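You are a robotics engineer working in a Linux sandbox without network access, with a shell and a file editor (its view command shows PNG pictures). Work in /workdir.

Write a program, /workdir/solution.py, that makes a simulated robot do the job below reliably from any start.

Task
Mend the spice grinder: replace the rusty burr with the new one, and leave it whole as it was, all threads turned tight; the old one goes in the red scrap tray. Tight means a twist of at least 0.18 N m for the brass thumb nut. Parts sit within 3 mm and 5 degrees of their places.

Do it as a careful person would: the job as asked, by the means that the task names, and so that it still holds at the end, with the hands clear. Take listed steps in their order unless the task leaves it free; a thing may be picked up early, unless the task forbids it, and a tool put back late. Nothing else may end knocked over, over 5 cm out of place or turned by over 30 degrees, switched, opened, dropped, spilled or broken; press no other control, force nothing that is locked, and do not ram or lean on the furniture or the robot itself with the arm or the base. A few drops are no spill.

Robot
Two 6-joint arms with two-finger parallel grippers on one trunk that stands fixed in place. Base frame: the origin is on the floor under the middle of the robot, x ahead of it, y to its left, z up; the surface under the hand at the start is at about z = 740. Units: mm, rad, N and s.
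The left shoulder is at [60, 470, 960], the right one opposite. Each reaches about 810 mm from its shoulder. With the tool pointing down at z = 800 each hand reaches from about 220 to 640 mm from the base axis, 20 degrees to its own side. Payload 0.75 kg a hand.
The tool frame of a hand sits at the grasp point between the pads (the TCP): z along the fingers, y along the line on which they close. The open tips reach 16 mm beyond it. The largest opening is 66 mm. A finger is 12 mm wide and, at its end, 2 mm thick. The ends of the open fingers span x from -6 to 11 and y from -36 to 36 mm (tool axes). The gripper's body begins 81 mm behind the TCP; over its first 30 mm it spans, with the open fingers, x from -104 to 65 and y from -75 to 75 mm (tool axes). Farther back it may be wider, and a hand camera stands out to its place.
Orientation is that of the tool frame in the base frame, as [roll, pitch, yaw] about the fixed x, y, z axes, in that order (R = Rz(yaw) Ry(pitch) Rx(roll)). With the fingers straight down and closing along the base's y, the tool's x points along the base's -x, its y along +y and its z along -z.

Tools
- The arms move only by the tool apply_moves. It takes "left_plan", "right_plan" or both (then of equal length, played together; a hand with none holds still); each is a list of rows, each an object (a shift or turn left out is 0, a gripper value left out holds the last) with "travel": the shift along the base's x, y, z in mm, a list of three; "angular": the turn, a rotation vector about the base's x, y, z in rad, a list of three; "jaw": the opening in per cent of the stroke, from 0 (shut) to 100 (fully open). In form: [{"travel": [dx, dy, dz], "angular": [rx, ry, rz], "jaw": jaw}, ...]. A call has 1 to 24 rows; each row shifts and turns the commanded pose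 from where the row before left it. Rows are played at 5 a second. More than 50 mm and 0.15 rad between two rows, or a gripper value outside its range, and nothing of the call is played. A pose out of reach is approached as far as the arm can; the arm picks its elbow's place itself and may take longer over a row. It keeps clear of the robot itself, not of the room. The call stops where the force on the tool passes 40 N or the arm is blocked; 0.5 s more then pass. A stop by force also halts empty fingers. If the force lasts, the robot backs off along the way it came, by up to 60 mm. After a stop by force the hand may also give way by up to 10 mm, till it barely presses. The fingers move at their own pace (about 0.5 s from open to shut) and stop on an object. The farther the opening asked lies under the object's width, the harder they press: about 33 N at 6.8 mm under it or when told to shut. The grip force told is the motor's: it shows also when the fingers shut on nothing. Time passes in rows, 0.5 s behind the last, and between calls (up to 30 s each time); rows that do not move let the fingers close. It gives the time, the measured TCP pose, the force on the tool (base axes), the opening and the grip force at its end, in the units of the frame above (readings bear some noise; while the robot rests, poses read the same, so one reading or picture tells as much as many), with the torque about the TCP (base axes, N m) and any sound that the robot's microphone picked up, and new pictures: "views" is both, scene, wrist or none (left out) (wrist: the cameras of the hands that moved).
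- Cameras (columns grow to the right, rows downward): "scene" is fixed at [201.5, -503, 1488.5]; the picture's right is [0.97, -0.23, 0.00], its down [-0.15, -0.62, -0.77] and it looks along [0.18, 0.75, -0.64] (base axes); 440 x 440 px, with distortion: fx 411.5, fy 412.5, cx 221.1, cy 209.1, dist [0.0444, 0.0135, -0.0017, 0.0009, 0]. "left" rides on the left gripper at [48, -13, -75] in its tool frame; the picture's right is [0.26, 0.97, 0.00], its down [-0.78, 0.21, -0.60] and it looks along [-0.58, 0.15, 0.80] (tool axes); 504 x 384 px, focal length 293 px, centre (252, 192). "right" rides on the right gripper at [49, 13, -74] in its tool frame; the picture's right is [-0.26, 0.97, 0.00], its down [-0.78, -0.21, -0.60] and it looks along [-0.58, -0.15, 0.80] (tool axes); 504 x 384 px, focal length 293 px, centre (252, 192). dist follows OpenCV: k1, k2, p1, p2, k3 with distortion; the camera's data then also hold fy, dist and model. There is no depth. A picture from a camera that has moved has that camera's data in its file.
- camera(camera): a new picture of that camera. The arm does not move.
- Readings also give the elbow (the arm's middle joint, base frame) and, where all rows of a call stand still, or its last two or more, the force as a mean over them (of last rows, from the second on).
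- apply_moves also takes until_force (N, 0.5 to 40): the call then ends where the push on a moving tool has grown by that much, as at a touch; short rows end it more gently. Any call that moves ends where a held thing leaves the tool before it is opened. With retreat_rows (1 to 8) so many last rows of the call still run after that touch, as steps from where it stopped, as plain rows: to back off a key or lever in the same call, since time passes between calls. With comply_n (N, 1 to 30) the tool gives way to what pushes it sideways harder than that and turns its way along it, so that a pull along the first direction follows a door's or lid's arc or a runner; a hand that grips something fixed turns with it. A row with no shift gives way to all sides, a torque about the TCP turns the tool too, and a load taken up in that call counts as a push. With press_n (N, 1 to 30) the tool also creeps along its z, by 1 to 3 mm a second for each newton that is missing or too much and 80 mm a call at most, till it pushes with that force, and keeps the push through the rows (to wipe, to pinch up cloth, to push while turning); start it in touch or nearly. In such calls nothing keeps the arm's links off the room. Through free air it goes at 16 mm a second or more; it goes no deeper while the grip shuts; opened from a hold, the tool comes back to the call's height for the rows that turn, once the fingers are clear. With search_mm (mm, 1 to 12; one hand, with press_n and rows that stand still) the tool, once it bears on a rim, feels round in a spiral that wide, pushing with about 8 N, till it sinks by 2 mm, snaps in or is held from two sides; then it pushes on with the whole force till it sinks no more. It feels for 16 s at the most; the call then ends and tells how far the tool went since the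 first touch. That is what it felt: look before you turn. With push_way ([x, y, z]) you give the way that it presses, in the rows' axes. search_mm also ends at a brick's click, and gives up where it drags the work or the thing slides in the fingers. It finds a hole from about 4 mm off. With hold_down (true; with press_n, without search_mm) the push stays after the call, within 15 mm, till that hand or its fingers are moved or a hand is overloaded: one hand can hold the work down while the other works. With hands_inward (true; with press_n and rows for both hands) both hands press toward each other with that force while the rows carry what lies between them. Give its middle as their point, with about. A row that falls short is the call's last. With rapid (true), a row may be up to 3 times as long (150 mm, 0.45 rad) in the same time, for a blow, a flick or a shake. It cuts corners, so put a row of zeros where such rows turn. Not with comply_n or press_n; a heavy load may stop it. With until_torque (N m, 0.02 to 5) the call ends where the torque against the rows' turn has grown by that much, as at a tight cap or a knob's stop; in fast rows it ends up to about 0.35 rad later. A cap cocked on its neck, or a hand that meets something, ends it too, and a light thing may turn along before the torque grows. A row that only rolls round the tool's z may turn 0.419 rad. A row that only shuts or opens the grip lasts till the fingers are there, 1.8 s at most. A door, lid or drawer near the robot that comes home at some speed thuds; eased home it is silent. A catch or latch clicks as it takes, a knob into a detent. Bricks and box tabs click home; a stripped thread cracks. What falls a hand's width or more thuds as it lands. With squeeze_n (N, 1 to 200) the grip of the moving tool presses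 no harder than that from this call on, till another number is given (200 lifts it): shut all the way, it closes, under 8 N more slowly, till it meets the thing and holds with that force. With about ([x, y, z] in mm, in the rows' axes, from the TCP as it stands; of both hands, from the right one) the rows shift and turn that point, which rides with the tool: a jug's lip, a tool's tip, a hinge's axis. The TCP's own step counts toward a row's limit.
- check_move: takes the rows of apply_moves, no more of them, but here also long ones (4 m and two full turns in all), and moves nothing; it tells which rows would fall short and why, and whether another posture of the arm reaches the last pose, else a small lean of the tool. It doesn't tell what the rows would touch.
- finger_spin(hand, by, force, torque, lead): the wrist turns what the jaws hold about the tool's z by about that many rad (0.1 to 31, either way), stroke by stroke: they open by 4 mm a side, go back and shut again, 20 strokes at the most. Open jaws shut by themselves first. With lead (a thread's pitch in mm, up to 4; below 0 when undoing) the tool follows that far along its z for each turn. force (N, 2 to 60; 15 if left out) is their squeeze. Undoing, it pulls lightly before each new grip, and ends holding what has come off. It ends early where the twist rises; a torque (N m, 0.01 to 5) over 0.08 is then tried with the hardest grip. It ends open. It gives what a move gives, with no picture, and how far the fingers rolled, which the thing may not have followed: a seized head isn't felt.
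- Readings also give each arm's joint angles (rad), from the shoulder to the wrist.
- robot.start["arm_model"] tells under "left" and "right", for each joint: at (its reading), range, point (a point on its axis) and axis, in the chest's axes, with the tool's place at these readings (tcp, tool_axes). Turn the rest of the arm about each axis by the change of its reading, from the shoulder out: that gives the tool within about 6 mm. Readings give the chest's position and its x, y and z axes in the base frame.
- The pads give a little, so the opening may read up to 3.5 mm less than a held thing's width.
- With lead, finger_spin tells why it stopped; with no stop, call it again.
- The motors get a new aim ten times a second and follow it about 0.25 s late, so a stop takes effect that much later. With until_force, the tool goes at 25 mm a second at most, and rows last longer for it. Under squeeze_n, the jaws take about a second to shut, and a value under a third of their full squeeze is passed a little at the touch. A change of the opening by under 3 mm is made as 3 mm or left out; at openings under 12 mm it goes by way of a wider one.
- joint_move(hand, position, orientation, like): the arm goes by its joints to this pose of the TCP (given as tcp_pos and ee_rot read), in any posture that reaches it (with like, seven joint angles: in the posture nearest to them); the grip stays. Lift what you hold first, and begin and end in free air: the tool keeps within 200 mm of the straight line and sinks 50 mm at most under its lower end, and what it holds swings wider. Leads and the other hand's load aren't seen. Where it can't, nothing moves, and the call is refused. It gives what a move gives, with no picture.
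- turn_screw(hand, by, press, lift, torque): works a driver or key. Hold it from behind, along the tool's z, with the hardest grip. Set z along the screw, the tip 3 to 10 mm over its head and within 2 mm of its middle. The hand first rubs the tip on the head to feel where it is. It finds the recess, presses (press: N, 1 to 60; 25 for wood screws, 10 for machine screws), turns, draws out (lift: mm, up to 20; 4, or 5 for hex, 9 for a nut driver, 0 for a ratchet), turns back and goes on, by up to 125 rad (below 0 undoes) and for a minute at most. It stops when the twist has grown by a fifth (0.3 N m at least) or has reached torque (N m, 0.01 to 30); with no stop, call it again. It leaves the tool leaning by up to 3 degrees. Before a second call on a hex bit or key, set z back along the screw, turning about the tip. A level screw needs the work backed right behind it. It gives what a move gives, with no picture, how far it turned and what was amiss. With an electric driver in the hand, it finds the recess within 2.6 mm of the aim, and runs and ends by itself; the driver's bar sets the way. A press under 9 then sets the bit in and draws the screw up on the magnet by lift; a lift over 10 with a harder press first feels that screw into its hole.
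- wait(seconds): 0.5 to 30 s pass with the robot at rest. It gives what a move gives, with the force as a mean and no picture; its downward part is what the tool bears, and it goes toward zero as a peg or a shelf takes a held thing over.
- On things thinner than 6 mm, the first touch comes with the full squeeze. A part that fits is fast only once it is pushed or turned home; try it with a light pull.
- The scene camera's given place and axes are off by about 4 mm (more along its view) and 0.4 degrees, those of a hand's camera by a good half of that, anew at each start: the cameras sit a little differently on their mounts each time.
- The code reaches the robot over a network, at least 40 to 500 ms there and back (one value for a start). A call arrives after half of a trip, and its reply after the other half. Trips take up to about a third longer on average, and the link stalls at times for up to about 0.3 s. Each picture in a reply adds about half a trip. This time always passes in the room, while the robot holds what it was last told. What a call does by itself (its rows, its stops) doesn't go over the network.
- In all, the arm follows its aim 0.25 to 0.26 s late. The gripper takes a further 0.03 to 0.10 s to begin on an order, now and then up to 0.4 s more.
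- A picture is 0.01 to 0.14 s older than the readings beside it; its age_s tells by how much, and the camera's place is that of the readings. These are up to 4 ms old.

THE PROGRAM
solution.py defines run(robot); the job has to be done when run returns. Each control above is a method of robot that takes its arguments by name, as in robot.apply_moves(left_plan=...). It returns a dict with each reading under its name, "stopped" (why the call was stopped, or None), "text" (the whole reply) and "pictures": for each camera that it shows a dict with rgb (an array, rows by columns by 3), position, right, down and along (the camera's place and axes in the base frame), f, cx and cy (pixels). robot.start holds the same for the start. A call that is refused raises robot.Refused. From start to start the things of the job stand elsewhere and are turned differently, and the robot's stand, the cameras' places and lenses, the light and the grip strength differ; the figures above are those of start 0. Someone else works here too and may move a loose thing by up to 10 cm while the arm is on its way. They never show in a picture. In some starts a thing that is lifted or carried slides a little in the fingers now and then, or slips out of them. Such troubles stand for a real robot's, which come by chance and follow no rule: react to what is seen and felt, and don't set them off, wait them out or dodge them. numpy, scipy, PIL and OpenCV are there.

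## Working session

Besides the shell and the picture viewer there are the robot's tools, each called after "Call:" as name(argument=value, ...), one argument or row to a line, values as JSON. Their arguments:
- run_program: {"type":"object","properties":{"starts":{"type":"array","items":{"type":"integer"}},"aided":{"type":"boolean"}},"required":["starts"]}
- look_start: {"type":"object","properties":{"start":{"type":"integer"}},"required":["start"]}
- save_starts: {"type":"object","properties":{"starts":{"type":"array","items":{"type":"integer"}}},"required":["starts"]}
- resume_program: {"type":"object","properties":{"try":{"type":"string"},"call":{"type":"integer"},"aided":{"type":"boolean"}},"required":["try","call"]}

Start 0 reads:
t: 0.0
left_tcp_pos: [289.1, 205.2, 1116.6]
left_ee_rot: [3.127, -0.014, -3.141]
left_wrist_force: [-1.0, 0.6, 0.6]
left_moment: [0.04, -0.01, 0.01]
left_width: 65.9
left_grip_force: 0.0
left_joint angles: [0.857, -0.002, 0.0, 1.382, 0.002, 1.778, 0.857]
left_elbow: [98.9, 425.0, 1259.9]
right_tcp_pos: [280.7, -66.4, 1091.7]
right_ee_rot: [-3.124, -0.011, -3.135]
right_wrist_force: [0.1, -0.3, -0.1]
right_moment: [0.01, 0.0, 0.04]
right_width: 65.9
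right_grip_force: 0.0
right_joint angles: [1.07, 0.415, 0.0, 0.881, 0.002, 1.866, 1.063]
right_elbow: [144.0, -315.9, 1210.0]
chest position: [-0.1, 0.1, 960.0]
chest axes: [[1.0, 0.0, 0.0], [0.0, 1.0, 0.0], [0.0, 0.0, 1.0]]
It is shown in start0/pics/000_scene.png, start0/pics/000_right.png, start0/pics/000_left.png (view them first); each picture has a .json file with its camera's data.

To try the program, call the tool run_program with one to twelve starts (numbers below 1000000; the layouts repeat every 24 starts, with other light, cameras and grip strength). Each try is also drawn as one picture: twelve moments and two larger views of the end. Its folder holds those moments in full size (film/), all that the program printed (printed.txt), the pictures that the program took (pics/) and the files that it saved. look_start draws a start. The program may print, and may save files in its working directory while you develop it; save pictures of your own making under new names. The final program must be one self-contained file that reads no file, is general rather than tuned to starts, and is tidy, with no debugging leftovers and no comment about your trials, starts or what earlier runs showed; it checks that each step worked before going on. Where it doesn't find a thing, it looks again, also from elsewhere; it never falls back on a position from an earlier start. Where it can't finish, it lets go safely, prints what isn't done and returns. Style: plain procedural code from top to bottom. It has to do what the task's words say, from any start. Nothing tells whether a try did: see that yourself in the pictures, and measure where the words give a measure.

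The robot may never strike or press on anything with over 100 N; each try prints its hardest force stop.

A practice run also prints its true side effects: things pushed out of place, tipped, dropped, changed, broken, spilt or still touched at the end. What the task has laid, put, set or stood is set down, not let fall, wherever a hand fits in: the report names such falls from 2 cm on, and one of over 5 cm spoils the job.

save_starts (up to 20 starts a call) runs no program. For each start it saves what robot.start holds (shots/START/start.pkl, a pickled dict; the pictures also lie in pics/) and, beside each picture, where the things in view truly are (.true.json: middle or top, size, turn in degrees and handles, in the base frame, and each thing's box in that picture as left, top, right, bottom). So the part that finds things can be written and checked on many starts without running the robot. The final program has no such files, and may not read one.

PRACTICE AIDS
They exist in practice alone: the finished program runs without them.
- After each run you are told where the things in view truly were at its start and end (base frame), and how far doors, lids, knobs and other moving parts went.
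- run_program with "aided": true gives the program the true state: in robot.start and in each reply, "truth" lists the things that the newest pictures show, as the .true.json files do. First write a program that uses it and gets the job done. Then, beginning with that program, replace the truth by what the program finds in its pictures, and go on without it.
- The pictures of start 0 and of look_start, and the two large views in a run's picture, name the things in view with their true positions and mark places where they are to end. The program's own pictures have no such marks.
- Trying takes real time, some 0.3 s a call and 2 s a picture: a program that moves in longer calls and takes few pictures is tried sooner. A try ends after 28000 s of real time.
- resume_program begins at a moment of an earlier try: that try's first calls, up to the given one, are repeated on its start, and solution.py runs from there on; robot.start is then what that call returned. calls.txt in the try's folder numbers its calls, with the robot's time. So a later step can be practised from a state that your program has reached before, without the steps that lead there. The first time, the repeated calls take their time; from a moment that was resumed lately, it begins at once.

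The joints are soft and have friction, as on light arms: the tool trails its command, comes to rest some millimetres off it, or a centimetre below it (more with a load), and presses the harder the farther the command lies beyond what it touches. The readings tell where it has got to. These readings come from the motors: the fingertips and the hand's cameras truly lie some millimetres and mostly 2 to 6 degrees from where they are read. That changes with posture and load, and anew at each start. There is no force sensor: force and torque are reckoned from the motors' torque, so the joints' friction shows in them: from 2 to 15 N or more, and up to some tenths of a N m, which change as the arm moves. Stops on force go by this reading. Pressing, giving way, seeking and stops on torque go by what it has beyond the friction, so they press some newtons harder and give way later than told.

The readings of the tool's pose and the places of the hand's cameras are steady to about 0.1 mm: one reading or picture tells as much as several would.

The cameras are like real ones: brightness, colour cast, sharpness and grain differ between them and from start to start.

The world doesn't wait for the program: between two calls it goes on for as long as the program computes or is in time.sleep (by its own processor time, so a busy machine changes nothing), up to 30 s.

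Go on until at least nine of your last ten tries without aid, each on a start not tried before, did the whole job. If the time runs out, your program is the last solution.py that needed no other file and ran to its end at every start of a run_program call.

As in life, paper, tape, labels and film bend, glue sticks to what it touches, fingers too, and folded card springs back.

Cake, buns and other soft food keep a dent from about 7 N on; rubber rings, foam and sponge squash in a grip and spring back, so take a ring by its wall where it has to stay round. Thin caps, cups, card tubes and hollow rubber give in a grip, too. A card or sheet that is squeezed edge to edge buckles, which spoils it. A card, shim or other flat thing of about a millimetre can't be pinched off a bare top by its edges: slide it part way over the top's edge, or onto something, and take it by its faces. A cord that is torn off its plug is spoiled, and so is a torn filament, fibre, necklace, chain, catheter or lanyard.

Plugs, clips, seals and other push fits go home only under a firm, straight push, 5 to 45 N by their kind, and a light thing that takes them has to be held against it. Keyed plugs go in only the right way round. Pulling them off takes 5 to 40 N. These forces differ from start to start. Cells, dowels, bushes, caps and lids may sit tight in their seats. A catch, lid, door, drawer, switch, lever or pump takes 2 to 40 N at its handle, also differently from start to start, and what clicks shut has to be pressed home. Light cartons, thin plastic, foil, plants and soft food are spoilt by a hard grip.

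```bash
cd /workdir; ls -laR . | head -50; cat start0/pics/*.json; nproc; free -g; python3 -c "import cv2, scipy, numpy; print(cv2.__version__, scipy.__version__, numpy.__version__)"; python3 --version; pip list 2>/dev/null
```

```text
.:
total 16
drwxr-xr-x  4 agent agent 4096 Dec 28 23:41 .
drwxr-xr-x 22 root  root  4096 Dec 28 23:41 ..
drwxr-xr-x  2 agent agent 4096 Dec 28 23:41 pics
drwxr-xr-x  3 agent agent 4096 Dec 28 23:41 start0

./pics:
total 8
drwxr-xr-x 2 agent agent 4096 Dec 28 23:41 .
drwxr-xr-x 4 agent agent 4096 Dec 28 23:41 ..

./start0:
total 12
drwxr-xr-x 3 agent agent 4096 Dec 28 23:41 .
drwxr-xr-x 4 agent agent 4096 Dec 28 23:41 ..
drwxr-xr-x 2 agent agent 4096 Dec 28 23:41 pics

./start0/pics:
total 776
drwxr-xr-x 2 agent agent   4096 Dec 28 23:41 .
drwxr-xr-x 3 agent agent   4096 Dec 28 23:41 ..
-rw-r--r-- 1 agent agent    194 Jan  1  1970 000_left.json
-rw-r--r-- 1 agent agent 254714 Jan  1  1970 000_left.png
-rw-r--r-- 1 agent agent    196 Jan  1  1970 000_right.json
-rw-r--r-- 1 agent agent 252326 Jan  1  1970 000_right.png
-rw-r--r-- 1 agent agent    273 Jan  1  1970 000_scene.json
-rw-r--r-- 1 agent agent 258230 Jan  1  1970 000_scene.png
{"position": [242.1, 191.7, 1192.1], "right": [-0.2537, 0.9671, 0.0174], "down": [0.7843, 0.1952, 0.5888], "along": [0.566, 0.163, -0.8081], "f": 293.3, "cx": 252.0, "cy": 192.0, "age_s": 0.049}{"position": [233.0, -52.5, 1166.1], "right": [0.2513, 0.9677, -0.0202], "down": [0.7838, -0.1912, 0.591], "along": [0.568, -0.1643, -0.8065], "f": 293.3, "cx": 252.0, "cy": 192.0, "age_s": 0.054}{"position": [201.5, -503.0, 1488.5], "right": [0.9725, -0.233, 0.0], "down": [-0.1494, -0.6234, -0.7675], "along": [0.1789, 0.7464, -0.641], "f": 411.5, "cx": 221.1, "cy": 209.1, "fy": 412.5, "dist": [0.0444, 0.0135, -0.0017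, 0.0009, 0], "model": "radial", "age_s": 0.031}2
               total        used        free      shared  buff/cache   available
Mem:               3           0           3           0           0           3
Swap:              0           0           0
4.12.0 1.16.1 2.3.5
Python 3.13.15
```

View /workdir/start0/pics/000_scene.png

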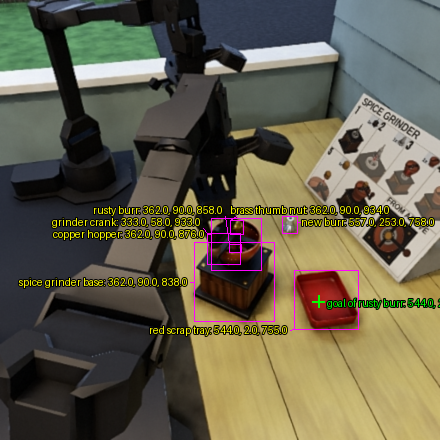

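View /workdir/start0/pics/000_right.png

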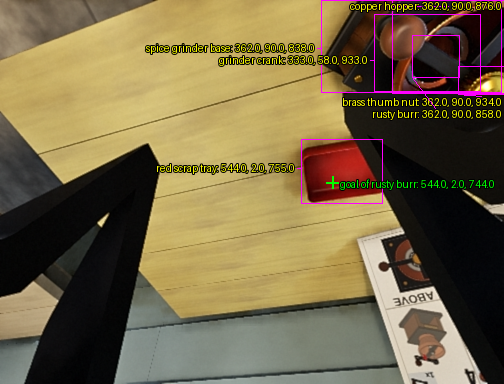

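View /workdir/start0/pics/000_left.png

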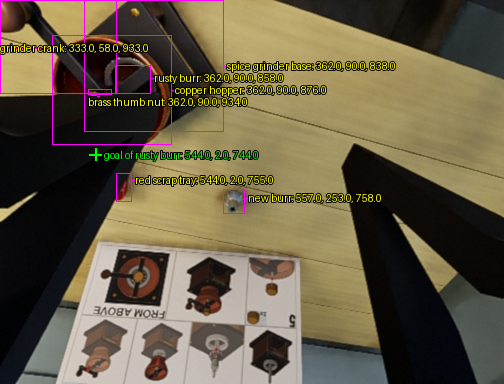

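Call:
save_starts(
  starts=[0,1,2,3,4,5,6,7,8,9,10,11],
)

```text
shots/0: start.pkl, pics/000_scene.true.json, pics/000_right.true.json, pics/000_left.true.json
shots/1: start.pkl, pics/000_scene.true.json, pics/000_right.true.json, pics/000_left.true.json
shots/2: start.pkl, pics/000_scene.true.json, pics/000_right.true.json, pics/000_left.true.json
shots/3: start.pkl, pics/000_scene.true.json, pics/000_right.true.json, pics/000_left.true.json
shots/4: start.pkl, pics/000_scene.true.json, pics/000_right.true.json, pics/000_left.true.json
shots/5: start.pkl, pics/000_scene.true.json, pics/000_right.true.json, pics/000_left.true.json
shots/6: start.pkl, pics/000_scene.true.json, pics/000_right.true.json, pics/000_left.true.json
shots/7: start.pkl, pics/000_scene.true.json, pics/000_right.true.json, pics/000_left.true.json
shots/8: start.pkl, pics/000_scene.true.json, pics/000_right.true.json, pics/000_left.true.json
shots/9: start.pkl, pics/000_scene.true.json, pics/000_right.true.json, pics/000_left.true.json
shots/10: start.pkl, pics/000_scene.true.json, pics/000_right.true.json, pics/000_left.true.json
shots/11: start.pkl, pics/000_scene.true.json, pics/000_right.true.json, pics/000_left.true.json
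```

Call:
look_start(
  start=1,
)

```text
t: 0.0
left_tcp_pos: [264.9, 117.5, 1092.8]
left_ee_rot: [3.124, -0.01, 3.138]
left_wrist_force: [0.0, 0.1, 0.3]
left_moment: [0.02, -0.04, -0.01]
left_width: 65.9
left_grip_force: 0.0
left_joint angles: [1.044, 0.192, 0.0, 1.213, 0.0, 1.758, 1.04]
left_elbow: [118.1, 369.8, 1243.0]
right_tcp_pos: [315.7, -159.9, 1092.5]
right_ee_rot: [-3.126, -0.014, -3.138]
right_wrist_force: [0.0, -0.1, 0.1]
right_moment: [0.03, 0.04, -0.04]
right_width: 65.9
right_grip_force: 0.1
right_joint angles: [0.881, 0.171, 0.0, 1.244, 0.0, 1.749, 0.876]
right_elbow: [130.1, -385.0, 1246.0]
chest position: [0.1, 0.1, 959.8]
chest axes: [[1.0, 0.0, 0.0], [0.0, 1.0, 0.0], [0.0, 0.0, 1.0]]
pictures: runs/002_start1/pics/000_scene.png, runs/002_start1/pics/000_right.png, runs/002_start1/pics/000_left.png
```

Call:
save_starts(
  starts=[12,13,14,15,16,17,18,19,20,21,22,23],
)

```text
shots/12: start.pkl, pics/000_scene.true.json, pics/000_right.true.json, pics/000_left.true.json
shots/13: start.pkl, pics/000_scene.true.json, pics/000_right.true.json, pics/000_left.true.json
shots/14: start.pkl, pics/000_scene.true.json, pics/000_right.true.json, pics/000_left.true.json
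shots/15: start.pkl, pics/000_scene.true.json, pics/000_right.true.json, pics/000_left.true.json
shots/16: start.pkl, pics/000_scene.true.json, pics/000_right.true.json, pics/000_left.true.json
shots/17: start.pkl, pics/000_scene.true.json, pics/000_right.true.json, pics/000_left.true.json
shots/18: start.pkl, pics/000_scene.true.json, pics/000_right.true.json, pics/000_left.true.json
shots/19: start.pkl, pics/000_scene.true.json, pics/000_right.true.json, pics/000_left.true.json
shots/20: start.pkl, pics/000_scene.true.json, pics/000_right.true.json, pics/000_left.true.json
shots/21: start.pkl, pics/000_scene.true.json, pics/000_right.true.json, pics/000_left.true.json
shots/22: start.pkl, pics/000_scene.true.json, pics/000_right.true.json, pics/000_left.true.json
shots/23: start.pkl, pics/000_scene.true.json, pics/000_right.true.json, pics/000_left.true.json
```

```bash
cd /workdir; ls shots/0 shots/0/pics; cat shots/0/pics/000_scene.true.json; echo; cat shots/0/pics/000_left.true.json; python3 -c "
import pickle
s=pickle.load(open('shots/0/start.pkl','rb'))
for k,v in s.items():
    if k=='pictures':
        for c,p in v.items(): print(c,{a:(b if a!='rgb' else b.shape) for a,b in p.items()})
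    else: print(k,repr(v))
"
```

```text
shots/0:
pics
start.pkl

shots/0/pics:
000_left.json
000_left.png
000_left.true.json
000_right.json
000_right.png
000_right.true.json
000_scene.json
000_scene.png
000_scene.true.json
{"time_s": 0.0, "things": [{"name": "spice grinder base", "centre": [362.0, 90.0, 838.0], "size": [140.0, 140.0, 196.0], "yaw": -132.0, "tilt": 0, "foot_top_z": [740.0, 936.0], "box": [194, 242, 274, 321]}, {"name": "new burr", "centre": [557.0, 253.0, 758.0], "size": [36.0, 36.0, 36.0], "yaw": 128.0, "tilt": 0, "foot_top_z": [740.0, 776.0], "box": [282, 216, 297, 233]}, {"name": "copper hopper", "centre": [362.0, 90.0, 876.0], "size": [103.0, 106.0, 72.0], "yaw": -132.0, "tilt": 0, "foot_top_z": [840.0, 912.0], "box": [211, 218, 261, 270]}, {"name": "grinder crank", "centre": [333.0, 58.0, 933.0], "size": [109.0, 26.0, 42.0], "yaw": -132.0, "tilt": 0, "foot_top_z": [912.0, 954.0], "box": [207, 233, 240, 264]}, {"name": "brass thumb nut", "centre": [362.0, 90.0, 934.0], "size": [26.0, 26.0, 21.0], "yaw": -132.0, "tilt": 0, "foot_top_z": [924.0, 945.0], "box": [230, 220, 243, 234]}, {"name": "rusty burr", "centre": [362.0, 90.0, 858.0], "size": [36.0, 36.0, 36.0], "yaw": -132.0, "tilt": 0, "foot_top_z": [840.0, 876.0], "box": [229, 244, 241, 252]}, {"name": "scrap", "top": [544.0, 2.0, 744.0], "size": [124.0, 94.0], "yaw": 86.0}, {"name": "red scrap tray", "centre": [544.0, 2.0, 755.0], "size": [130.0, 100.0, 30.0], "yaw": 86.0, "tilt": 0, "foot_top_z": [740.0, 770.0], "box": [294, 270, 358, 329]}]}
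{"time_s": 0.0, "things": [{"name": "spice grinder base", "centre": [362.0, 90.0, 838.0], "size": [140.0, 140.0, 196.0], "yaw": -132.0, "tilt": 0, "foot_top_z": [740.0, 936.0], "box": [84, 0, 223, 131]}, {"name": "new burr", "centre": [557.0, 253.0, 758.0], "size": [36.0, 36.0, 36.0], "yaw": 128.0, "tilt": 0, "foot_top_z": [740.0, 776.0], "box": [223, 189, 244, 213]}, {"name": "copper hopper", "centre": [362.0, 90.0, 876.0], "size": [103.0, 106.0, 72.0], "yaw": -132.0, "tilt": 0, "foot_top_z": [840.0, 912.0], "box": [52, 35, 171, 144]}, {"name": "grinder crank", "centre": [333.0, 58.0, 933.0], "size": [109.0, 26.0, 42.0], "yaw": -132.0, "tilt": 0, "foot_top_z": [912.0, 954.0], "box": [0, 0, 116, 93]}, {"name": "brass thumb nut", "centre": [362.0, 90.0, 934.0], "size": [26.0, 26.0, 21.0], "yaw": -132.0, "tilt": 0, "foot_top_z": [924.0, 945.0], "box": [88, 89, 111, 94]}, {"name": "rusty burr", "centre": [362.0, 90.0, 858.0], "size": [36.0, 36.0, 36.0], "yaw": -132.0, "tilt": 0, "foot_top_z": [840.0, 876.0], "box": [115, 65, 150, 93]}, {"name": "scrap", "top": [544.0, 2.0, 744.0], "size": [124.0, 94.0], "yaw": 86.0}, {"name": "red scrap tray", "centre": [544.0, 2.0, 755.0], "size": [130.0, 100.0, 30.0], "yaw": 86.0, "tilt": 0, "foot_top_z": [740.0, 770.0], "box": [116, 173, 131, 201]}]}stopped None
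text 't: 0.0\nleft_tcp_pos: [289.1, 205.2, 1116.6]\nleft_ee_rot: [3.127, -0.014, -3.141]\nleft_wrist_force: [-1.0, 0.6, 0.6]\nleft_moment: [0.04, -0.01, 0.01]\nleft_width: 65.9\nleft_grip_force: 0.0\nleft_joint angles: [0.857, -0.002, 0.0, 1.382, 0.002, 1.778, 0.857]\nleft_elbow: [98.9, 425.0, 1259.9]\nright_tcp_pos: [280.7, -66.4, 1091.7]\nright_ee_rot: [-3.124, -0.011, -3.135]\nright_wrist_force: [0.1, -0.3, -0.1]\nright_moment: [0.01, 0.0, 0.04]\nright_width: 65.9\nright_grip_force: 0.0\nright_joint angles: [1.07, 0.415, 0.0, 0.881, 0.002, 1.866, 1.063]\nright_elbow: [144.0, -315.9, 1210.0]\nchest position: [-0.1, 0.1, 960.0]\nchest axes: [[1.0, 0.0, 0.0], [0.0, 1.0, 0.0], [0.0, 0.0, 1.0]]'
t 0.0
left_tcp_pos [289.1, 205.2, 1116.6]
left_ee_rot [3.127, -0.014, -3.141]
left_wrist_force [-1.0, 0.6, 0.6]
left_moment [0.04, -0.01, 0.01]
left_width 65.9
left_grip_force 0.0
left_joint angles [0.857, -0.002, 0.0, 1.382, 0.002, 1.778, 0.857]
left_elbow [98.9, 425.0, 1259.9]
right_tcp_pos [280.7, -66.4, 1091.7]
right_ee_rot [-3.124, -0.011, -3.135]
right_wrist_force [0.1, -0.3, -0.1]
right_moment [0.01, 0.0, 0.04]
right_width 65.9
right_grip_force 0.0
right_joint angles [1.07, 0.415, 0.0, 0.881, 0.002, 1.866, 1.063]
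right_elbow [144.0, -315.9, 1210.0]
chest position [-0.1, 0.1, 960.0]
chest axes [[1.0, 0.0, 0.0], [0.0, 1.0, 0.0], [0.0, 0.0, 1.0]]
scene {'position': array([ 201.5, -503. , 1488.5]), 'right': array([ 0.9725, -0.233 ,  0.    ]), 'down': array([-0.1494, -0.6234, -0.7675]), 'along': array([ 0.1789,  0.7464, -0.641 ]), 'f': 411.5, 'cx': 221.1, 'cy': 209.1, 'fy': 412.5, 'dist': array([ 0.0444,  0.0135, -0.0017,  0.0009,  0.    ]), 'model': 'radial', 'age_s': 0.031, 'rgb': (440, 440, 3)}
right {'position': array([ 233. ,  -52.5, 1166.1]), 'right': array([ 0.2513,  0.9677, -0.0202]), 'down': array([ 0.7838, -0.1912,  0.591 ]), 'along': array([ 0.568 , -0.1643, -0.8065]), 'f': 293.3, 'cx': 252.0, 'cy': 192.0, 'age_s': 0.054, 'rgb': (384, 504, 3)}
left {'position': array([ 242.1,  191.7, 1192.1]), 'right': array([-0.2537,  0.9671,  0.0174]), 'down': array([0.7843, 0.1952, 0.5888]), 'along': array([ 0.566 ,  0.163 , -0.8081]), 'f': 293.3, 'cx': 252.0, 'cy': 192.0, 'age_s': 0.049, 'rgb': (384, 504, 3)}
arm_model {'left': {'at': [0.85696, -0.0014, 0.00017, 1.38317, 0.00209, 1.77919, 0.85626], 'range': [[-3.05433, 3.05433], [-1.81514, 1.22173], [0.0, 0.0], [0.03491, 3.10669], [-3.05433, 3.05433], [-1.8326, 2.19911], [-3.05433, 3.05433]], 'point': [[60.0, 470.0, -48.1], [60.0, 470.0, 0.0], [60.0, 470.0, 0.0], [98.7, 425.3, 300.1], [227.3, 276.8, 337.7], [291.6, 202.6, 356.4], [290.2, 204.0, 251.7]], 'axis': [[0.0, 0.0, -1.0], [0.7559, 0.6547, 0.0], [0.0, 0.0, 0.0], [0.7559, 0.6547, 0.0], [-0.643, 0.7424, -0.1879], [0.7561, 0.6544, -0.002], [0.0141, -0.0133, 0.9998]], 'slides': [False, False, False, False, False, False, False], 'tcp': [288.9, 205.2, 156.7], 'tool_axes': [[-0.9999, 0.0003, 0.0134], [0.0005, 0.9999, 0.0133], [-0.0133, 0.0133, -0.9998]]}, 'right': {'at': [1.06954, 0.41539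, 0.0, 0.88209, 0.00175, 1.86593, 1.06273], 'range': [[-3.05433, 3.05433], [-1.81514, 1.22173], [0.0, 0.0], [0.03491, 3.10669], [-3.05433, 3.05433], [-1.8326, 2.19911], [-3.05433, 3.05433]], 'point': [[60.0, -470.0, -48.0], [60.0, -470.0, 0.0], [60.0, -470.0, 0.0], [144.4, -316.0, 250.4], [236.9, -147.1, 304.4], [283.2, -62.7, 331.4], [281.9, -64.6, 226.7]], 'axis': [[0.0, 0.0, 1.0], [-0.877, 0.4805, 0.0], [0.0, 0.0, 0.0], [-0.877, 0.4805, 0.0], [0.4627, 0.8445, 0.2699], [-0.8772, 0.4801, 0.0017], [-0.012, -0.0184, -0.9998]], 'slides': [False, False, False, False, False, False, False], 'tcp': [280.8, -66.4, 131.7], 'tool_axes': [[-0.9999, -0.0064, 0.0113], [-0.0066, 0.9998, -0.0183], [-0.0112, -0.0184, -0.9998]]}}
```

```bash
cd /workdir; cat > tbl.py <<'E'
import json,pickle,glob,numpy as np
for i in range(24):
    T={}
    for c in ['scene','left','right']:
        for t in json.load(open(f'shots/{i}/pics/000_{c}.true.json'))['things']: T.setdefault(t['name'],t)
    s=pickle.load(open(f'shots/{i}/start.pkl','rb'))
    print(i, 'L',s['left_tcp_pos'],'R',s['right_tcp_pos'],'cam',s['pictures']['scene']['position'], s['pictures']['scene']['rgb'].shape,s['pictures']['left']['f'])
    for n,t in T.items():
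        if n!='scrap': print('    ',n,t['centre'],t['size'],t['yaw'],t['foot_top_z'])
E
python3 tbl.py
python3 - <<'E'
from PIL import Image
import pickle
for k in range(2):
    W=Image.new('RGB',(440*4,440*3))
    for j in range(12):
        s=pickle.load(open(f'/workdir/shots/{k*12+j}/start.pkl','rb'))
        W.paste(Image.fromarray(s['pictures']['scene']['rgb']),(440*(j%4),440*(j//4)))
    W.save(f'/workdir/pics/m{k}.png')
E
```

```text
0 L [289.1, 205.2, 1116.6] R [280.7, -66.4, 1091.7] cam [ 201.5 -503.  1488.5] (440, 440, 3) 293.3
     spice grinder base [362.0, 90.0, 838.0] [140.0, 140.0, 196.0] -132.0 [740.0, 936.0]
     new burr [557.0, 253.0, 758.0] [36.0, 36.0, 36.0] 128.0 [740.0, 776.0]
     copper hopper [362.0, 90.0, 876.0] [103.0, 106.0, 72.0] -132.0 [840.0, 912.0]
     grinder crank [333.0, 58.0, 933.0] [109.0, 26.0, 42.0] -132.0 [912.0, 954.0]
     brass thumb nut [362.0, 90.0, 934.0] [26.0, 26.0, 21.0] -132.0 [924.0, 945.0]
     rusty burr [362.0, 90.0, 858.0] [36.0, 36.0, 36.0] -132.0 [840.0, 876.0]
     red scrap tray [544.0, 2.0, 755.0] [130.0, 100.0, 30.0] 86.0 [740.0, 770.0]
1 L [264.9, 117.5, 1092.8] R [315.7, -159.9, 1092.5] cam [ 267.1  538.  1576. ] (440, 440, 3) 293.3
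     spice grinder base [425.0, 40.0, 838.0] [140.0, 140.0, 196.0] -70.0 [740.0, 936.0]
     new burr [347.0, -268.0, 758.0] [36.0, 36.0, 36.0] -156.0 [740.0, 776.0]
     copper hopper [425.0, 40.0, 876.0] [103.0, 106.0, 72.0] -70.0 [840.0, 912.0]
     grinder crank [440.0, -1.0, 933.0] [109.0, 26.0, 42.0] -70.0 [912.0, 954.0]
     brass thumb nut [425.0, 40.0, 934.0] [26.0, 26.0, 21.0] -70.0 [924.0, 945.0]
     rusty burr [425.0, 40.0, 858.0] [36.0, 36.0, 36.0] -70.0 [840.0, 876.0]
     red scrap tray [527.0, -164.0, 755.0] [130.0, 100.0, 30.0] 147.0 [740.0, 770.0]
2 L [280.3, 216.9, 1139.4] R [287.2, -25.9, 1091.5] cam [  27.4  768.  1400.3] (440, 440, 3) 293.3
     spice grinder base [481.0, 159.0, 838.0] [140.0, 140.0, 196.0] -58.0 [740.0, 936.0]
     new burr [299.0, 89.0, 758.0] [36.0, 36.0, 36.0] 134.0 [740.0, 776.0]
     copper hopper [481.0, 159.0, 876.0] [103.0, 106.0, 72.0] -58.0 [840.0, 912.0]
     grinder crank [504.0, 122.0, 933.0] [109.0, 26.0, 42.0] -58.0 [912.0, 954.0]
     brass thumb nut [481.0, 159.0, 934.0] [26.0, 26.0, 21.0] -58.0 [924.0, 945.0]
     rusty burr [481.0, 159.0, 858.0] [36.0, 36.0, 36.0] -58.0 [840.0, 876.0]
     red scrap tray [470.0, -170.0, 755.0] [130.0, 100.0, 30.0] -90.0 [740.0, 770.0]
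3 L [329.9, 365.3, 1093.7] R [300.5, -470.4, 1156.3] cam [ 302.7  817.2 1704. ] (440, 440, 3) 293.3
     spice grinder base [445.0, 246.0, 838.0] [140.0, 140.0, 196.0] -122.0 [740.0, 936.0]
     new burr [630.0, 54.0, 758.0] [36.0, 36.0, 36.0] -82.0 [740.0, 776.0]
     copper hopper [445.0, 246.0, 876.0] [103.0, 106.0, 72.0] -122.0 [840.0, 912.0]
     grinder crank [422.0, 209.0, 933.0] [109.0, 26.0, 42.0] -122.0 [912.0, 954.0]
     brass thumb nut [445.0, 246.0, 934.0] [26.0, 26.0, 21.0] -122.0 [924.0, 945.0]
     rusty burr [445.0, 246.0, 858.0] [36.0, 36.0, 36.0] -122.0 [840.0, 876.0]
4 L [263.6, 120.6, 1115.5] R [272.9, -94.6, 1092.3] cam [   24.3 -1070.7  1631.5] (440, 440, 3) 293.3
     spice grinder base [427.0, 94.0, 838.0] [140.0, 140.0, 196.0] -102.0 [740.0, 936.0]
     new burr [275.0, -334.0, 758.0] [36.0, 36.0, 36.0] -3.0 [740.0, 776.0]
     copper hopper [427.0, 94.0, 876.0] [103.0, 106.0, 72.0] -102.0 [840.0, 912.0]
     grinder crank [418.0, 52.0, 933.0] [109.0, 26.0, 42.0] -102.0 [912.0, 954.0]
     brass thumb nut [427.0, 94.0, 934.0] [26.0, 26.0, 21.0] -102.0 [924.0, 945.0]
     rusty burr [427.0, 94.0, 858.0] [36.0, 36.0, 36.0] -102.0 [840.0, 876.0]
     red scrap tray [424.0, -100.0, 755.0] [130.0, 100.0, 30.0] 23.0 [740.0, 770.0]
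5 L [326.2, 332.9, 1137.4] R [300.5, -470.0, 1156.3] cam [-378.2 1304.9 1891. ] (440, 440, 3) 293.3
     spice grinder base [490.0, 255.0, 838.0] [140.0, 140.0, 196.0] -93.0 [740.0, 936.0]
     new burr [509.0, 63.0, 758.0] [36.0, 36.0, 36.0] 52.0 [740.0, 776.0]
     copper hopper [490.0, 255.0, 876.0] [103.0, 106.0, 72.0] -93.0 [840.0, 912.0]
     grinder crank [488.0, 211.0, 933.0] [109.0, 26.0, 42.0] -93.0 [912.0, 954.0]
     brass thumb nut [490.0, 255.0, 934.0] [26.0, 26.0, 21.0] -93.0 [924.0, 945.0]
     rusty burr [490.0, 255.0, 858.0] [36.0, 36.0, 36.0] -93.0 [840.0, 876.0]
6 L [328.0, 260.5, 1093.2] R [286.3, -32.3, 1091.5] cam [ 277.5  752.9 1611.8] (440, 440, 3) 293.3
     spice grinder base [535.0, 215.0, 838.0] [140.0, 140.0, 196.0] -47.0 [740.0, 936.0]
     new burr [448.0, -89.0, 758.0] [36.0, 36.0, 36.0] 92.0 [740.0, 776.0]
     copper hopper [535.0, 215.0, 876.0] [103.0, 106.0, 72.0] -47.0 [840.0, 912.0]
     grinder crank [565.0, 184.0, 933.0] [109.0, 26.0, 42.0] -47.0 [912.0, 954.0]
     brass thumb nut [535.0, 215.0, 934.0] [26.0, 26.0, 21.0] -47.0 [924.0, 945.0]
     rusty burr [535.0, 215.0, 858.0] [36.0, 36.0, 36.0] -47.0 [840.0, 876.0]
7 L [319.5, 271.3, 1093.6] R [280.9, -65.3, 1091.8] cam [   3.2 1249.2 2060.3] (440, 440, 3) 293.3
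     spice grinder base [417.0, 158.0, 838.0] [140.0, 140.0, 196.0] -62.0 [740.0, 936.0]
     new burr [307.0, 6.0, 758.0] [36.0, 36.0, 36.0] 9.0 [740.0, 776.0]
     copper hopper [417.0, 158.0, 876.0] [103.0, 106.0, 72.0] -62.0 [840.0, 912.0]
     grinder crank [438.0, 119.0, 933.0] [109.0, 26.0, 42.0] -62.0 [912.0, 954.0]
     brass thumb nut [417.0, 158.0, 934.0] [26.0, 26.0, 21.0] -62.0 [924.0, 945.0]
     rusty burr [417.0, 158.0, 858.0] [36.0, 36.0, 36.0] -62.0 [840.0, 876.0]
     red scrap tray [384.0, -110.0, 755.0] [130.0, 100.0, 30.0] -153.0 [740.0, 770.0]
8 L [372.7, 323.7, 1093.1] R [300.5, -469.8, 1156.2] cam [-162.6 -559.  1589.7] (440, 440, 3) 293.3
     spice grinder base [426.0, 174.0, 838.0] [140.0, 140.0, 196.0] -73.0 [740.0, 936.0]
     new burr [586.0, 182.0, 758.0] [36.0, 36.0, 36.0] -133.0 [740.0, 776.0]
     copper hopper [426.0, 174.0, 876.0] [103.0, 106.0, 72.0] -73.0 [840.0, 912.0]
     grinder crank [439.0, 133.0, 933.0] [109.0, 26.0, 42.0] -73.0 [912.0, 954.0]
     brass thumb nut [426.0, 174.0, 934.0] [26.0, 26.0, 21.0] -73.0 [924.0, 945.0]
     rusty burr [426.0, 174.0, 858.0] [36.0, 36.0, 36.0] -73.0 [840.0, 876.0]
9 L [290.2, 302.4, 1179.4] R [300.6, -470.6, 1156.2] cam [  -1.9 -452.5 1774. ] (440, 440, 3) 293.3
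     spice grinder base [531.0, 301.0, 838.0] [140.0, 140.0, 196.0] -85.0 [740.0, 936.0]
     new burr [474.0, 177.0, 758.0] [36.0, 36.0, 36.0] 21.0 [740.0, 776.0]
     copper hopper [531.0, 301.0, 876.0] [103.0, 106.0, 72.0] -85.0 [840.0, 912.0]
     grinder crank [535.0, 257.0, 933.0] [109.0, 26.0, 42.0] -85.0 [912.0, 954.0]
     brass thumb nut [531.0, 301.0, 934.0] [26.0, 26.0, 21.0] -85.0 [924.0, 945.0]
     rusty burr [531.0, 301.0, 858.0] [36.0, 36.0, 36.0] -85.0 [840.0, 876.0]
10 L [269.5, 230.8, 1160.0] R [284.7, -44.0, 1091.5] cam [  87.6  650.7 1453.8] (440, 440, 3) 293.3
     spice grinder base [418.0, 193.0, 838.0] [140.0, 140.0, 196.0] -111.0 [740.0, 936.0]
     new burr [399.0, 55.0, 758.0] [36.0, 36.0, 36.0] -125.0 [740.0, 776.0]
     copper hopper [418.0, 193.0, 876.0] [103.0, 106.0, 72.0] -111.0 [840.0, 912.0]
     grinder crank [402.0, 152.0, 933.0] [109.0, 26.0, 42.0] -111.0 [912.0, 954.0]
     brass thumb nut [418.0, 193.0, 934.0] [26.0, 26.0, 21.0] -111.0 [924.0, 945.0]
     rusty burr [418.0, 193.0, 858.0] [36.0, 36.0, 36.0] -111.0 [840.0, 876.0]
     red scrap tray [520.0, -120.0, 755.0] [130.0, 100.0, 30.0] -90.0 [740.0, 770.0]
11 L [330.3, 318.8, 1114.9] R [300.6, -470.0, 1155.9] cam [-222.9 -610.8 1597.2] (440, 440, 3) 293.3
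     spice grinder base [514.0, 282.0, 838.0] [140.0, 140.0, 196.0] -90.0 [740.0, 936.0]
     new burr [291.0, -8.0, 758.0] [36.0, 36.0, 36.0] -26.0 [740.0, 776.0]
     copper hopper [514.0, 282.0, 876.0] [103.0, 106.0, 72.0] -90.0 [840.0, 912.0]
     grinder crank [514.0, 238.0, 933.0] [109.0, 26.0, 42.0] -90.0 [912.0, 954.0]
     brass thumb nut [514.0, 282.0, 934.0] [26.0, 26.0, 21.0] -90.0 [924.0, 945.0]
     rusty burr [514.0, 282.0, 858.0] [36.0, 36.0, 36.0] -90.0 [840.0, 876.0]
12 L [334.2, 252.4, 1093.5] R [277.0, -80.3, 1092.2] cam [ 164.  1039.7 1710.9] (440, 440, 3) 293.3
     spice grinder base [448.0, 149.0, 838.0] [140.0, 140.0, 196.0] -90.0 [740.0, 936.0]
     new burr [401.0, 10.0, 758.0] [36.0, 36.0, 36.0] -31.0 [740.0, 776.0]
     copper hopper [448.0, 149.0, 876.0] [103.0, 106.0, 72.0] -90.0 [840.0, 912.0]
     grinder crank [448.0, 105.0, 933.0] [109.0, 26.0, 42.0] -90.0 [912.0, 954.0]
     brass thumb nut [448.0, 149.0, 934.0] [26.0, 26.0, 21.0] -90.0 [924.0, 945.0]
     rusty burr [448.0, 149.0, 858.0] [36.0, 36.0, 36.0] -90.0 [840.0, 876.0]
     red scrap tray [470.0, -120.0, 755.0] [130.0, 100.0, 30.0] -90.0 [740.0, 770.0]
13 L [306.1, 179.9, 1132.2] R [278.9, -75.5, 1092.2] cam [ -11.5  890.4 1703.9] (440, 440, 3) 293.3
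     spice grinder base [389.0, 151.0, 838.0] [140.0, 140.0, 196.0] -20.0 [740.0, 936.0]
     new burr [571.0, -124.0, 758.0] [36.0, 36.0, 36.0] 47.0 [740.0, 776.0]
     copper hopper [389.0, 151.0, 876.0] [103.0, 106.0, 72.0] -20.0 [840.0, 912.0]
     grinder crank [430.0, 136.0, 933.0] [109.0, 26.0, 42.0] -20.0 [912.0, 954.0]
     brass thumb nut [389.0, 151.0, 934.0] [26.0, 26.0, 21.0] -20.0 [924.0, 945.0]
     rusty burr [389.0, 151.0, 858.0] [36.0, 36.0, 36.0] -20.0 [840.0, 876.0]
     red scrap tray [470.0, -270.0, 755.0] [130.0, 100.0, 30.0] -90.0 [740.0, 770.0]
14 L [336.2, 249.2, 1092.8] R [300.3, -470.5, 1155.9] cam [-149.8 -424.  1597.8] (440, 440, 3) 293.3
     spice grinder base [473.0, 247.0, 838.0] [140.0, 140.0, 196.0] -97.0 [740.0, 936.0]
     new burr [382.0, 25.0, 758.0] [36.0, 36.0, 36.0] 74.0 [740.0, 776.0]
     copper hopper [473.0, 247.0, 876.0] [103.0, 106.0, 72.0] -97.0 [840.0, 912.0]
     grinder crank [467.0, 203.0, 933.0] [109.0, 26.0, 42.0] -97.0 [912.0, 954.0]
     brass thumb nut [473.0, 247.0, 934.0] [26.0, 26.0, 21.0] -97.0 [924.0, 945.0]
     rusty burr [473.0, 247.0, 858.0] [36.0, 36.0, 36.0] -97.0 [840.0, 876.0]
15 L [278.2, 219.6, 1138.6] R [279.5, -72.7, 1091.8] cam [ 213.1  696.5 1574.7] (440, 440, 3) 293.3
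     spice grinder base [420.0, 157.0, 838.0] [140.0, 140.0, 196.0] -137.0 [740.0, 936.0]
     new burr [319.0, 20.0, 758.0] [36.0, 36.0, 36.0] -77.0 [740.0, 776.0]
     copper hopper [420.0, 157.0, 876.0] [103.0, 106.0, 72.0] -137.0 [840.0, 912.0]
     grinder crank [387.0, 127.0, 933.0] [109.0, 26.0, 42.0] -137.0 [912.0, 954.0]
     brass thumb nut [420.0, 157.0, 934.0] [26.0, 26.0, 21.0] -137.0 [924.0, 945.0]
     rusty burr [420.0, 157.0, 858.0] [36.0, 36.0, 36.0] -137.0 [840.0, 876.0]
     red scrap tray [520.0, -120.0, 755.0] [130.0, 100.0, 30.0] -90.0 [740.0, 770.0]
16 L [341.2, 243.1, 1093.4] R [275.3, -86.7, 1091.5] cam [ 117.   798.2 1435.9] (440, 440, 3) 293.3
     spice grinder base [511.0, 160.0, 838.0] [140.0, 140.0, 196.0] -108.0 [740.0, 936.0]
     new burr [506.0, 14.0, 758.0] [36.0, 36.0, 36.0] 44.0 [740.0, 776.0]
     copper hopper [511.0, 160.0, 876.0] [103.0, 106.0, 72.0] -108.0 [840.0, 912.0]
     grinder crank [498.0, 119.0, 933.0] [109.0, 26.0, 42.0] -108.0 [912.0, 954.0]
     brass thumb nut [511.0, 160.0, 934.0] [26.0, 26.0, 21.0] -108.0 [924.0, 945.0]
     rusty burr [511.0, 160.0, 858.0] [36.0, 36.0, 36.0] -108.0 [840.0, 876.0]
     red scrap tray [403.0, -195.0, 755.0] [130.0, 100.0, 30.0] -15.0 [740.0, 770.0]
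17 L [353.6, 396.7, 1093.5] R [300.4, -470.4, 1156.0] cam [-342.4 -563.6 1197.5] (440, 440, 3) 293.3
     spice grinder base [484.0, 281.0, 838.0] [140.0, 140.0, 196.0] -18.0 [740.0, 936.0]
     new burr [420.0, -74.0, 758.0] [36.0, 36.0, 36.0] 92.0 [740.0, 776.0]
     copper hopper [484.0, 281.0, 876.0] [103.0, 106.0, 72.0] -18.0 [840.0, 912.0]
     grinder crank [526.0, 267.0, 933.0] [109.0, 26.0, 42.0] -18.0 [912.0, 954.0]
     brass thumb nut [484.0, 281.0, 934.0] [26.0, 26.0, 21.0] -18.0 [924.0, 945.0]
     rusty burr [484.0, 281.0, 858.0] [36.0, 36.0, 36.0] -18.0 [840.0, 876.0]
18 L [313.7, 730.7, 1080.4] R [263.9, -118.3, 1092.7] cam [ 273.9  991.5 1657.2] (440, 440, 3) 293.3
     spice grinder base [434.0, 86.0, 838.0] [140.0, 140.0, 196.0] -122.0 [740.0, 936.0]
     new burr [536.0, -54.0, 758.0] [36.0, 36.0, 36.0] 108.0 [740.0, 776.0]
     copper hopper [434.0, 86.0, 876.0] [103.0, 106.0, 72.0] -122.0 [840.0, 912.0]
     grinder crank [411.0, 49.0, 933.0] [109.0, 26.0, 42.0] -122.0 [912.0, 954.0]
     brass thumb nut [434.0, 86.0, 934.0] [26.0, 26.0, 21.0] -122.0 [924.0, 945.0]
     rusty burr [434.0, 86.0, 858.0] [36.0, 36.0, 36.0] -122.0 [840.0, 876.0]
     red scrap tray [520.0, -220.0, 755.0] [130.0, 100.0, 30.0] -90.0 [740.0, 770.0]
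19 L [299.4, 293.5, 1179.4] R [300.6, -470.3, 1156.2] cam [ 386.9 -815.8 1546. ] (440, 440, 3) 293.3
     spice grinder base [538.0, 287.0, 838.0] [140.0, 140.0, 196.0] -124.0 [740.0, 936.0]
     new burr [481.0, 137.0, 758.0] [36.0, 36.0, 36.0] -91.0 [740.0, 776.0]
     copper hopper [538.0, 287.0, 876.0] [103.0, 106.0, 72.0] -124.0 [840.0, 912.0]
     grinder crank [514.0, 251.0, 933.0] [109.0, 26.0, 42.0] -124.0 [912.0, 954.0]
     brass thumb nut [538.0, 287.0, 934.0] [26.0, 26.0, 21.0] -124.0 [924.0, 945.0]
     rusty burr [538.0, 287.0, 858.0] [36.0, 36.0, 36.0] -124.0 [840.0, 876.0]
20 L [268.5, 108.8, 1123.6] R [314.1, -162.9, 1092.8] cam [  64.7 -250.5 2105.8] (440, 440, 3) 293.3
     spice grinder base [396.0, 62.0, 838.0] [140.0, 140.0, 196.0] -142.0 [740.0, 936.0]
     new burr [537.0, -82.0, 758.0] [36.0, 36.0, 36.0] -112.0 [740.0, 776.0]
     copper hopper [396.0, 62.0, 876.0] [103.0, 106.0, 72.0] -142.0 [840.0, 912.0]
     grinder crank [362.0, 35.0, 933.0] [109.0, 26.0, 42.0] -142.0 [912.0, 954.0]
     brass thumb nut [396.0, 62.0, 934.0] [26.0, 26.0, 21.0] -142.0 [924.0, 945.0]
     rusty burr [396.0, 62.0, 858.0] [36.0, 36.0, 36.0] -142.0 [840.0, 876.0]
     red scrap tray [463.0, -229.0, 755.0] [130.0, 100.0, 30.0] 98.0 [740.0, 770.0]
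21 L [296.7, 194.1, 1093.2] R [286.7, -28.7, 1091.6] cam [ 187.6  726.1 1576.1] (440, 440, 3) 293.3
     spice grinder base [474.0, 194.0, 838.0] [140.0, 140.0, 196.0] -155.0 [740.0, 936.0]
     new burr [489.0, 39.0, 758.0] [36.0, 36.0, 36.0] -77.0 [740.0, 776.0]
     copper hopper [474.0, 194.0, 876.0] [103.0, 106.0, 72.0] -155.0 [840.0, 912.0]
     grinder crank [434.0, 176.0, 933.0] [109.0, 26.0, 42.0] -155.0 [912.0, 954.0]
     brass thumb nut [474.0, 194.0, 934.0] [26.0, 26.0, 21.0] -155.0 [924.0, 945.0]
     rusty burr [474.0, 194.0, 858.0] [36.0, 36.0, 36.0] -155.0 [840.0, 876.0]
     red scrap tray [544.0, -92.0, 755.0] [130.0, 100.0, 30.0] 25.0 [740.0, 770.0]
22 L [312.4, 167.8, 1093.1] R [270.4, -101.2, 1091.8] cam [ 227.1 -229.5 1790.6] (440, 440, 3) 293.3
     spice grinder base [431.0, 102.0, 838.0] [140.0, 140.0, 196.0] -139.0 [740.0, 936.0]
     new burr [471.0, -51.0, 758.0] [36.0, 36.0, 36.0] -178.0 [740.0, 776.0]
     copper hopper [431.0, 102.0, 876.0] [103.0, 106.0, 72.0] -139.0 [840.0, 912.0]
     grinder crank [398.0, 73.0, 933.0] [109.0, 26.0, 42.0] -139.0 [912.0, 954.0]
     brass thumb nut [431.0, 102.0, 934.0] [26.0, 26.0, 21.0] -139.0 [924.0, 945.0]
     rusty burr [431.0, 102.0, 858.0] [36.0, 36.0, 36.0] -139.0 [840.0, 876.0]
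23 L [284.8, 307.2, 1120.0] R [287.5, -21.7, 1091.4] cam [  -9.1  771.2 1909.2] (440, 440, 3) 293.3
     spice grinder base [486.0, 252.0, 838.0] [140.0, 140.0, 196.0] -90.0 [740.0, 936.0]
     new burr [377.0, 128.0, 758.0] [36.0, 36.0, 36.0] -81.0 [740.0, 776.0]
     copper hopper [486.0, 252.0, 876.0] [103.0, 106.0, 72.0] -90.0 [840.0, 912.0]
     grinder crank [486.0, 209.0, 933.0] [109.0, 26.0, 42.0] -90.0 [912.0, 954.0]
     brass thumb nut [486.0, 252.0, 934.0] [26.0, 26.0, 21.0] -90.0 [924.0, 945.0]
     rusty burr [486.0, 252.0, 858.0] [36.0, 36.0, 36.0] -90.0 [840.0, 876.0]
     red scrap tray [336.0, -3.0, 755.0] [130.0, 100.0, 30.0] -130.0 [740.0, 770.0]
```

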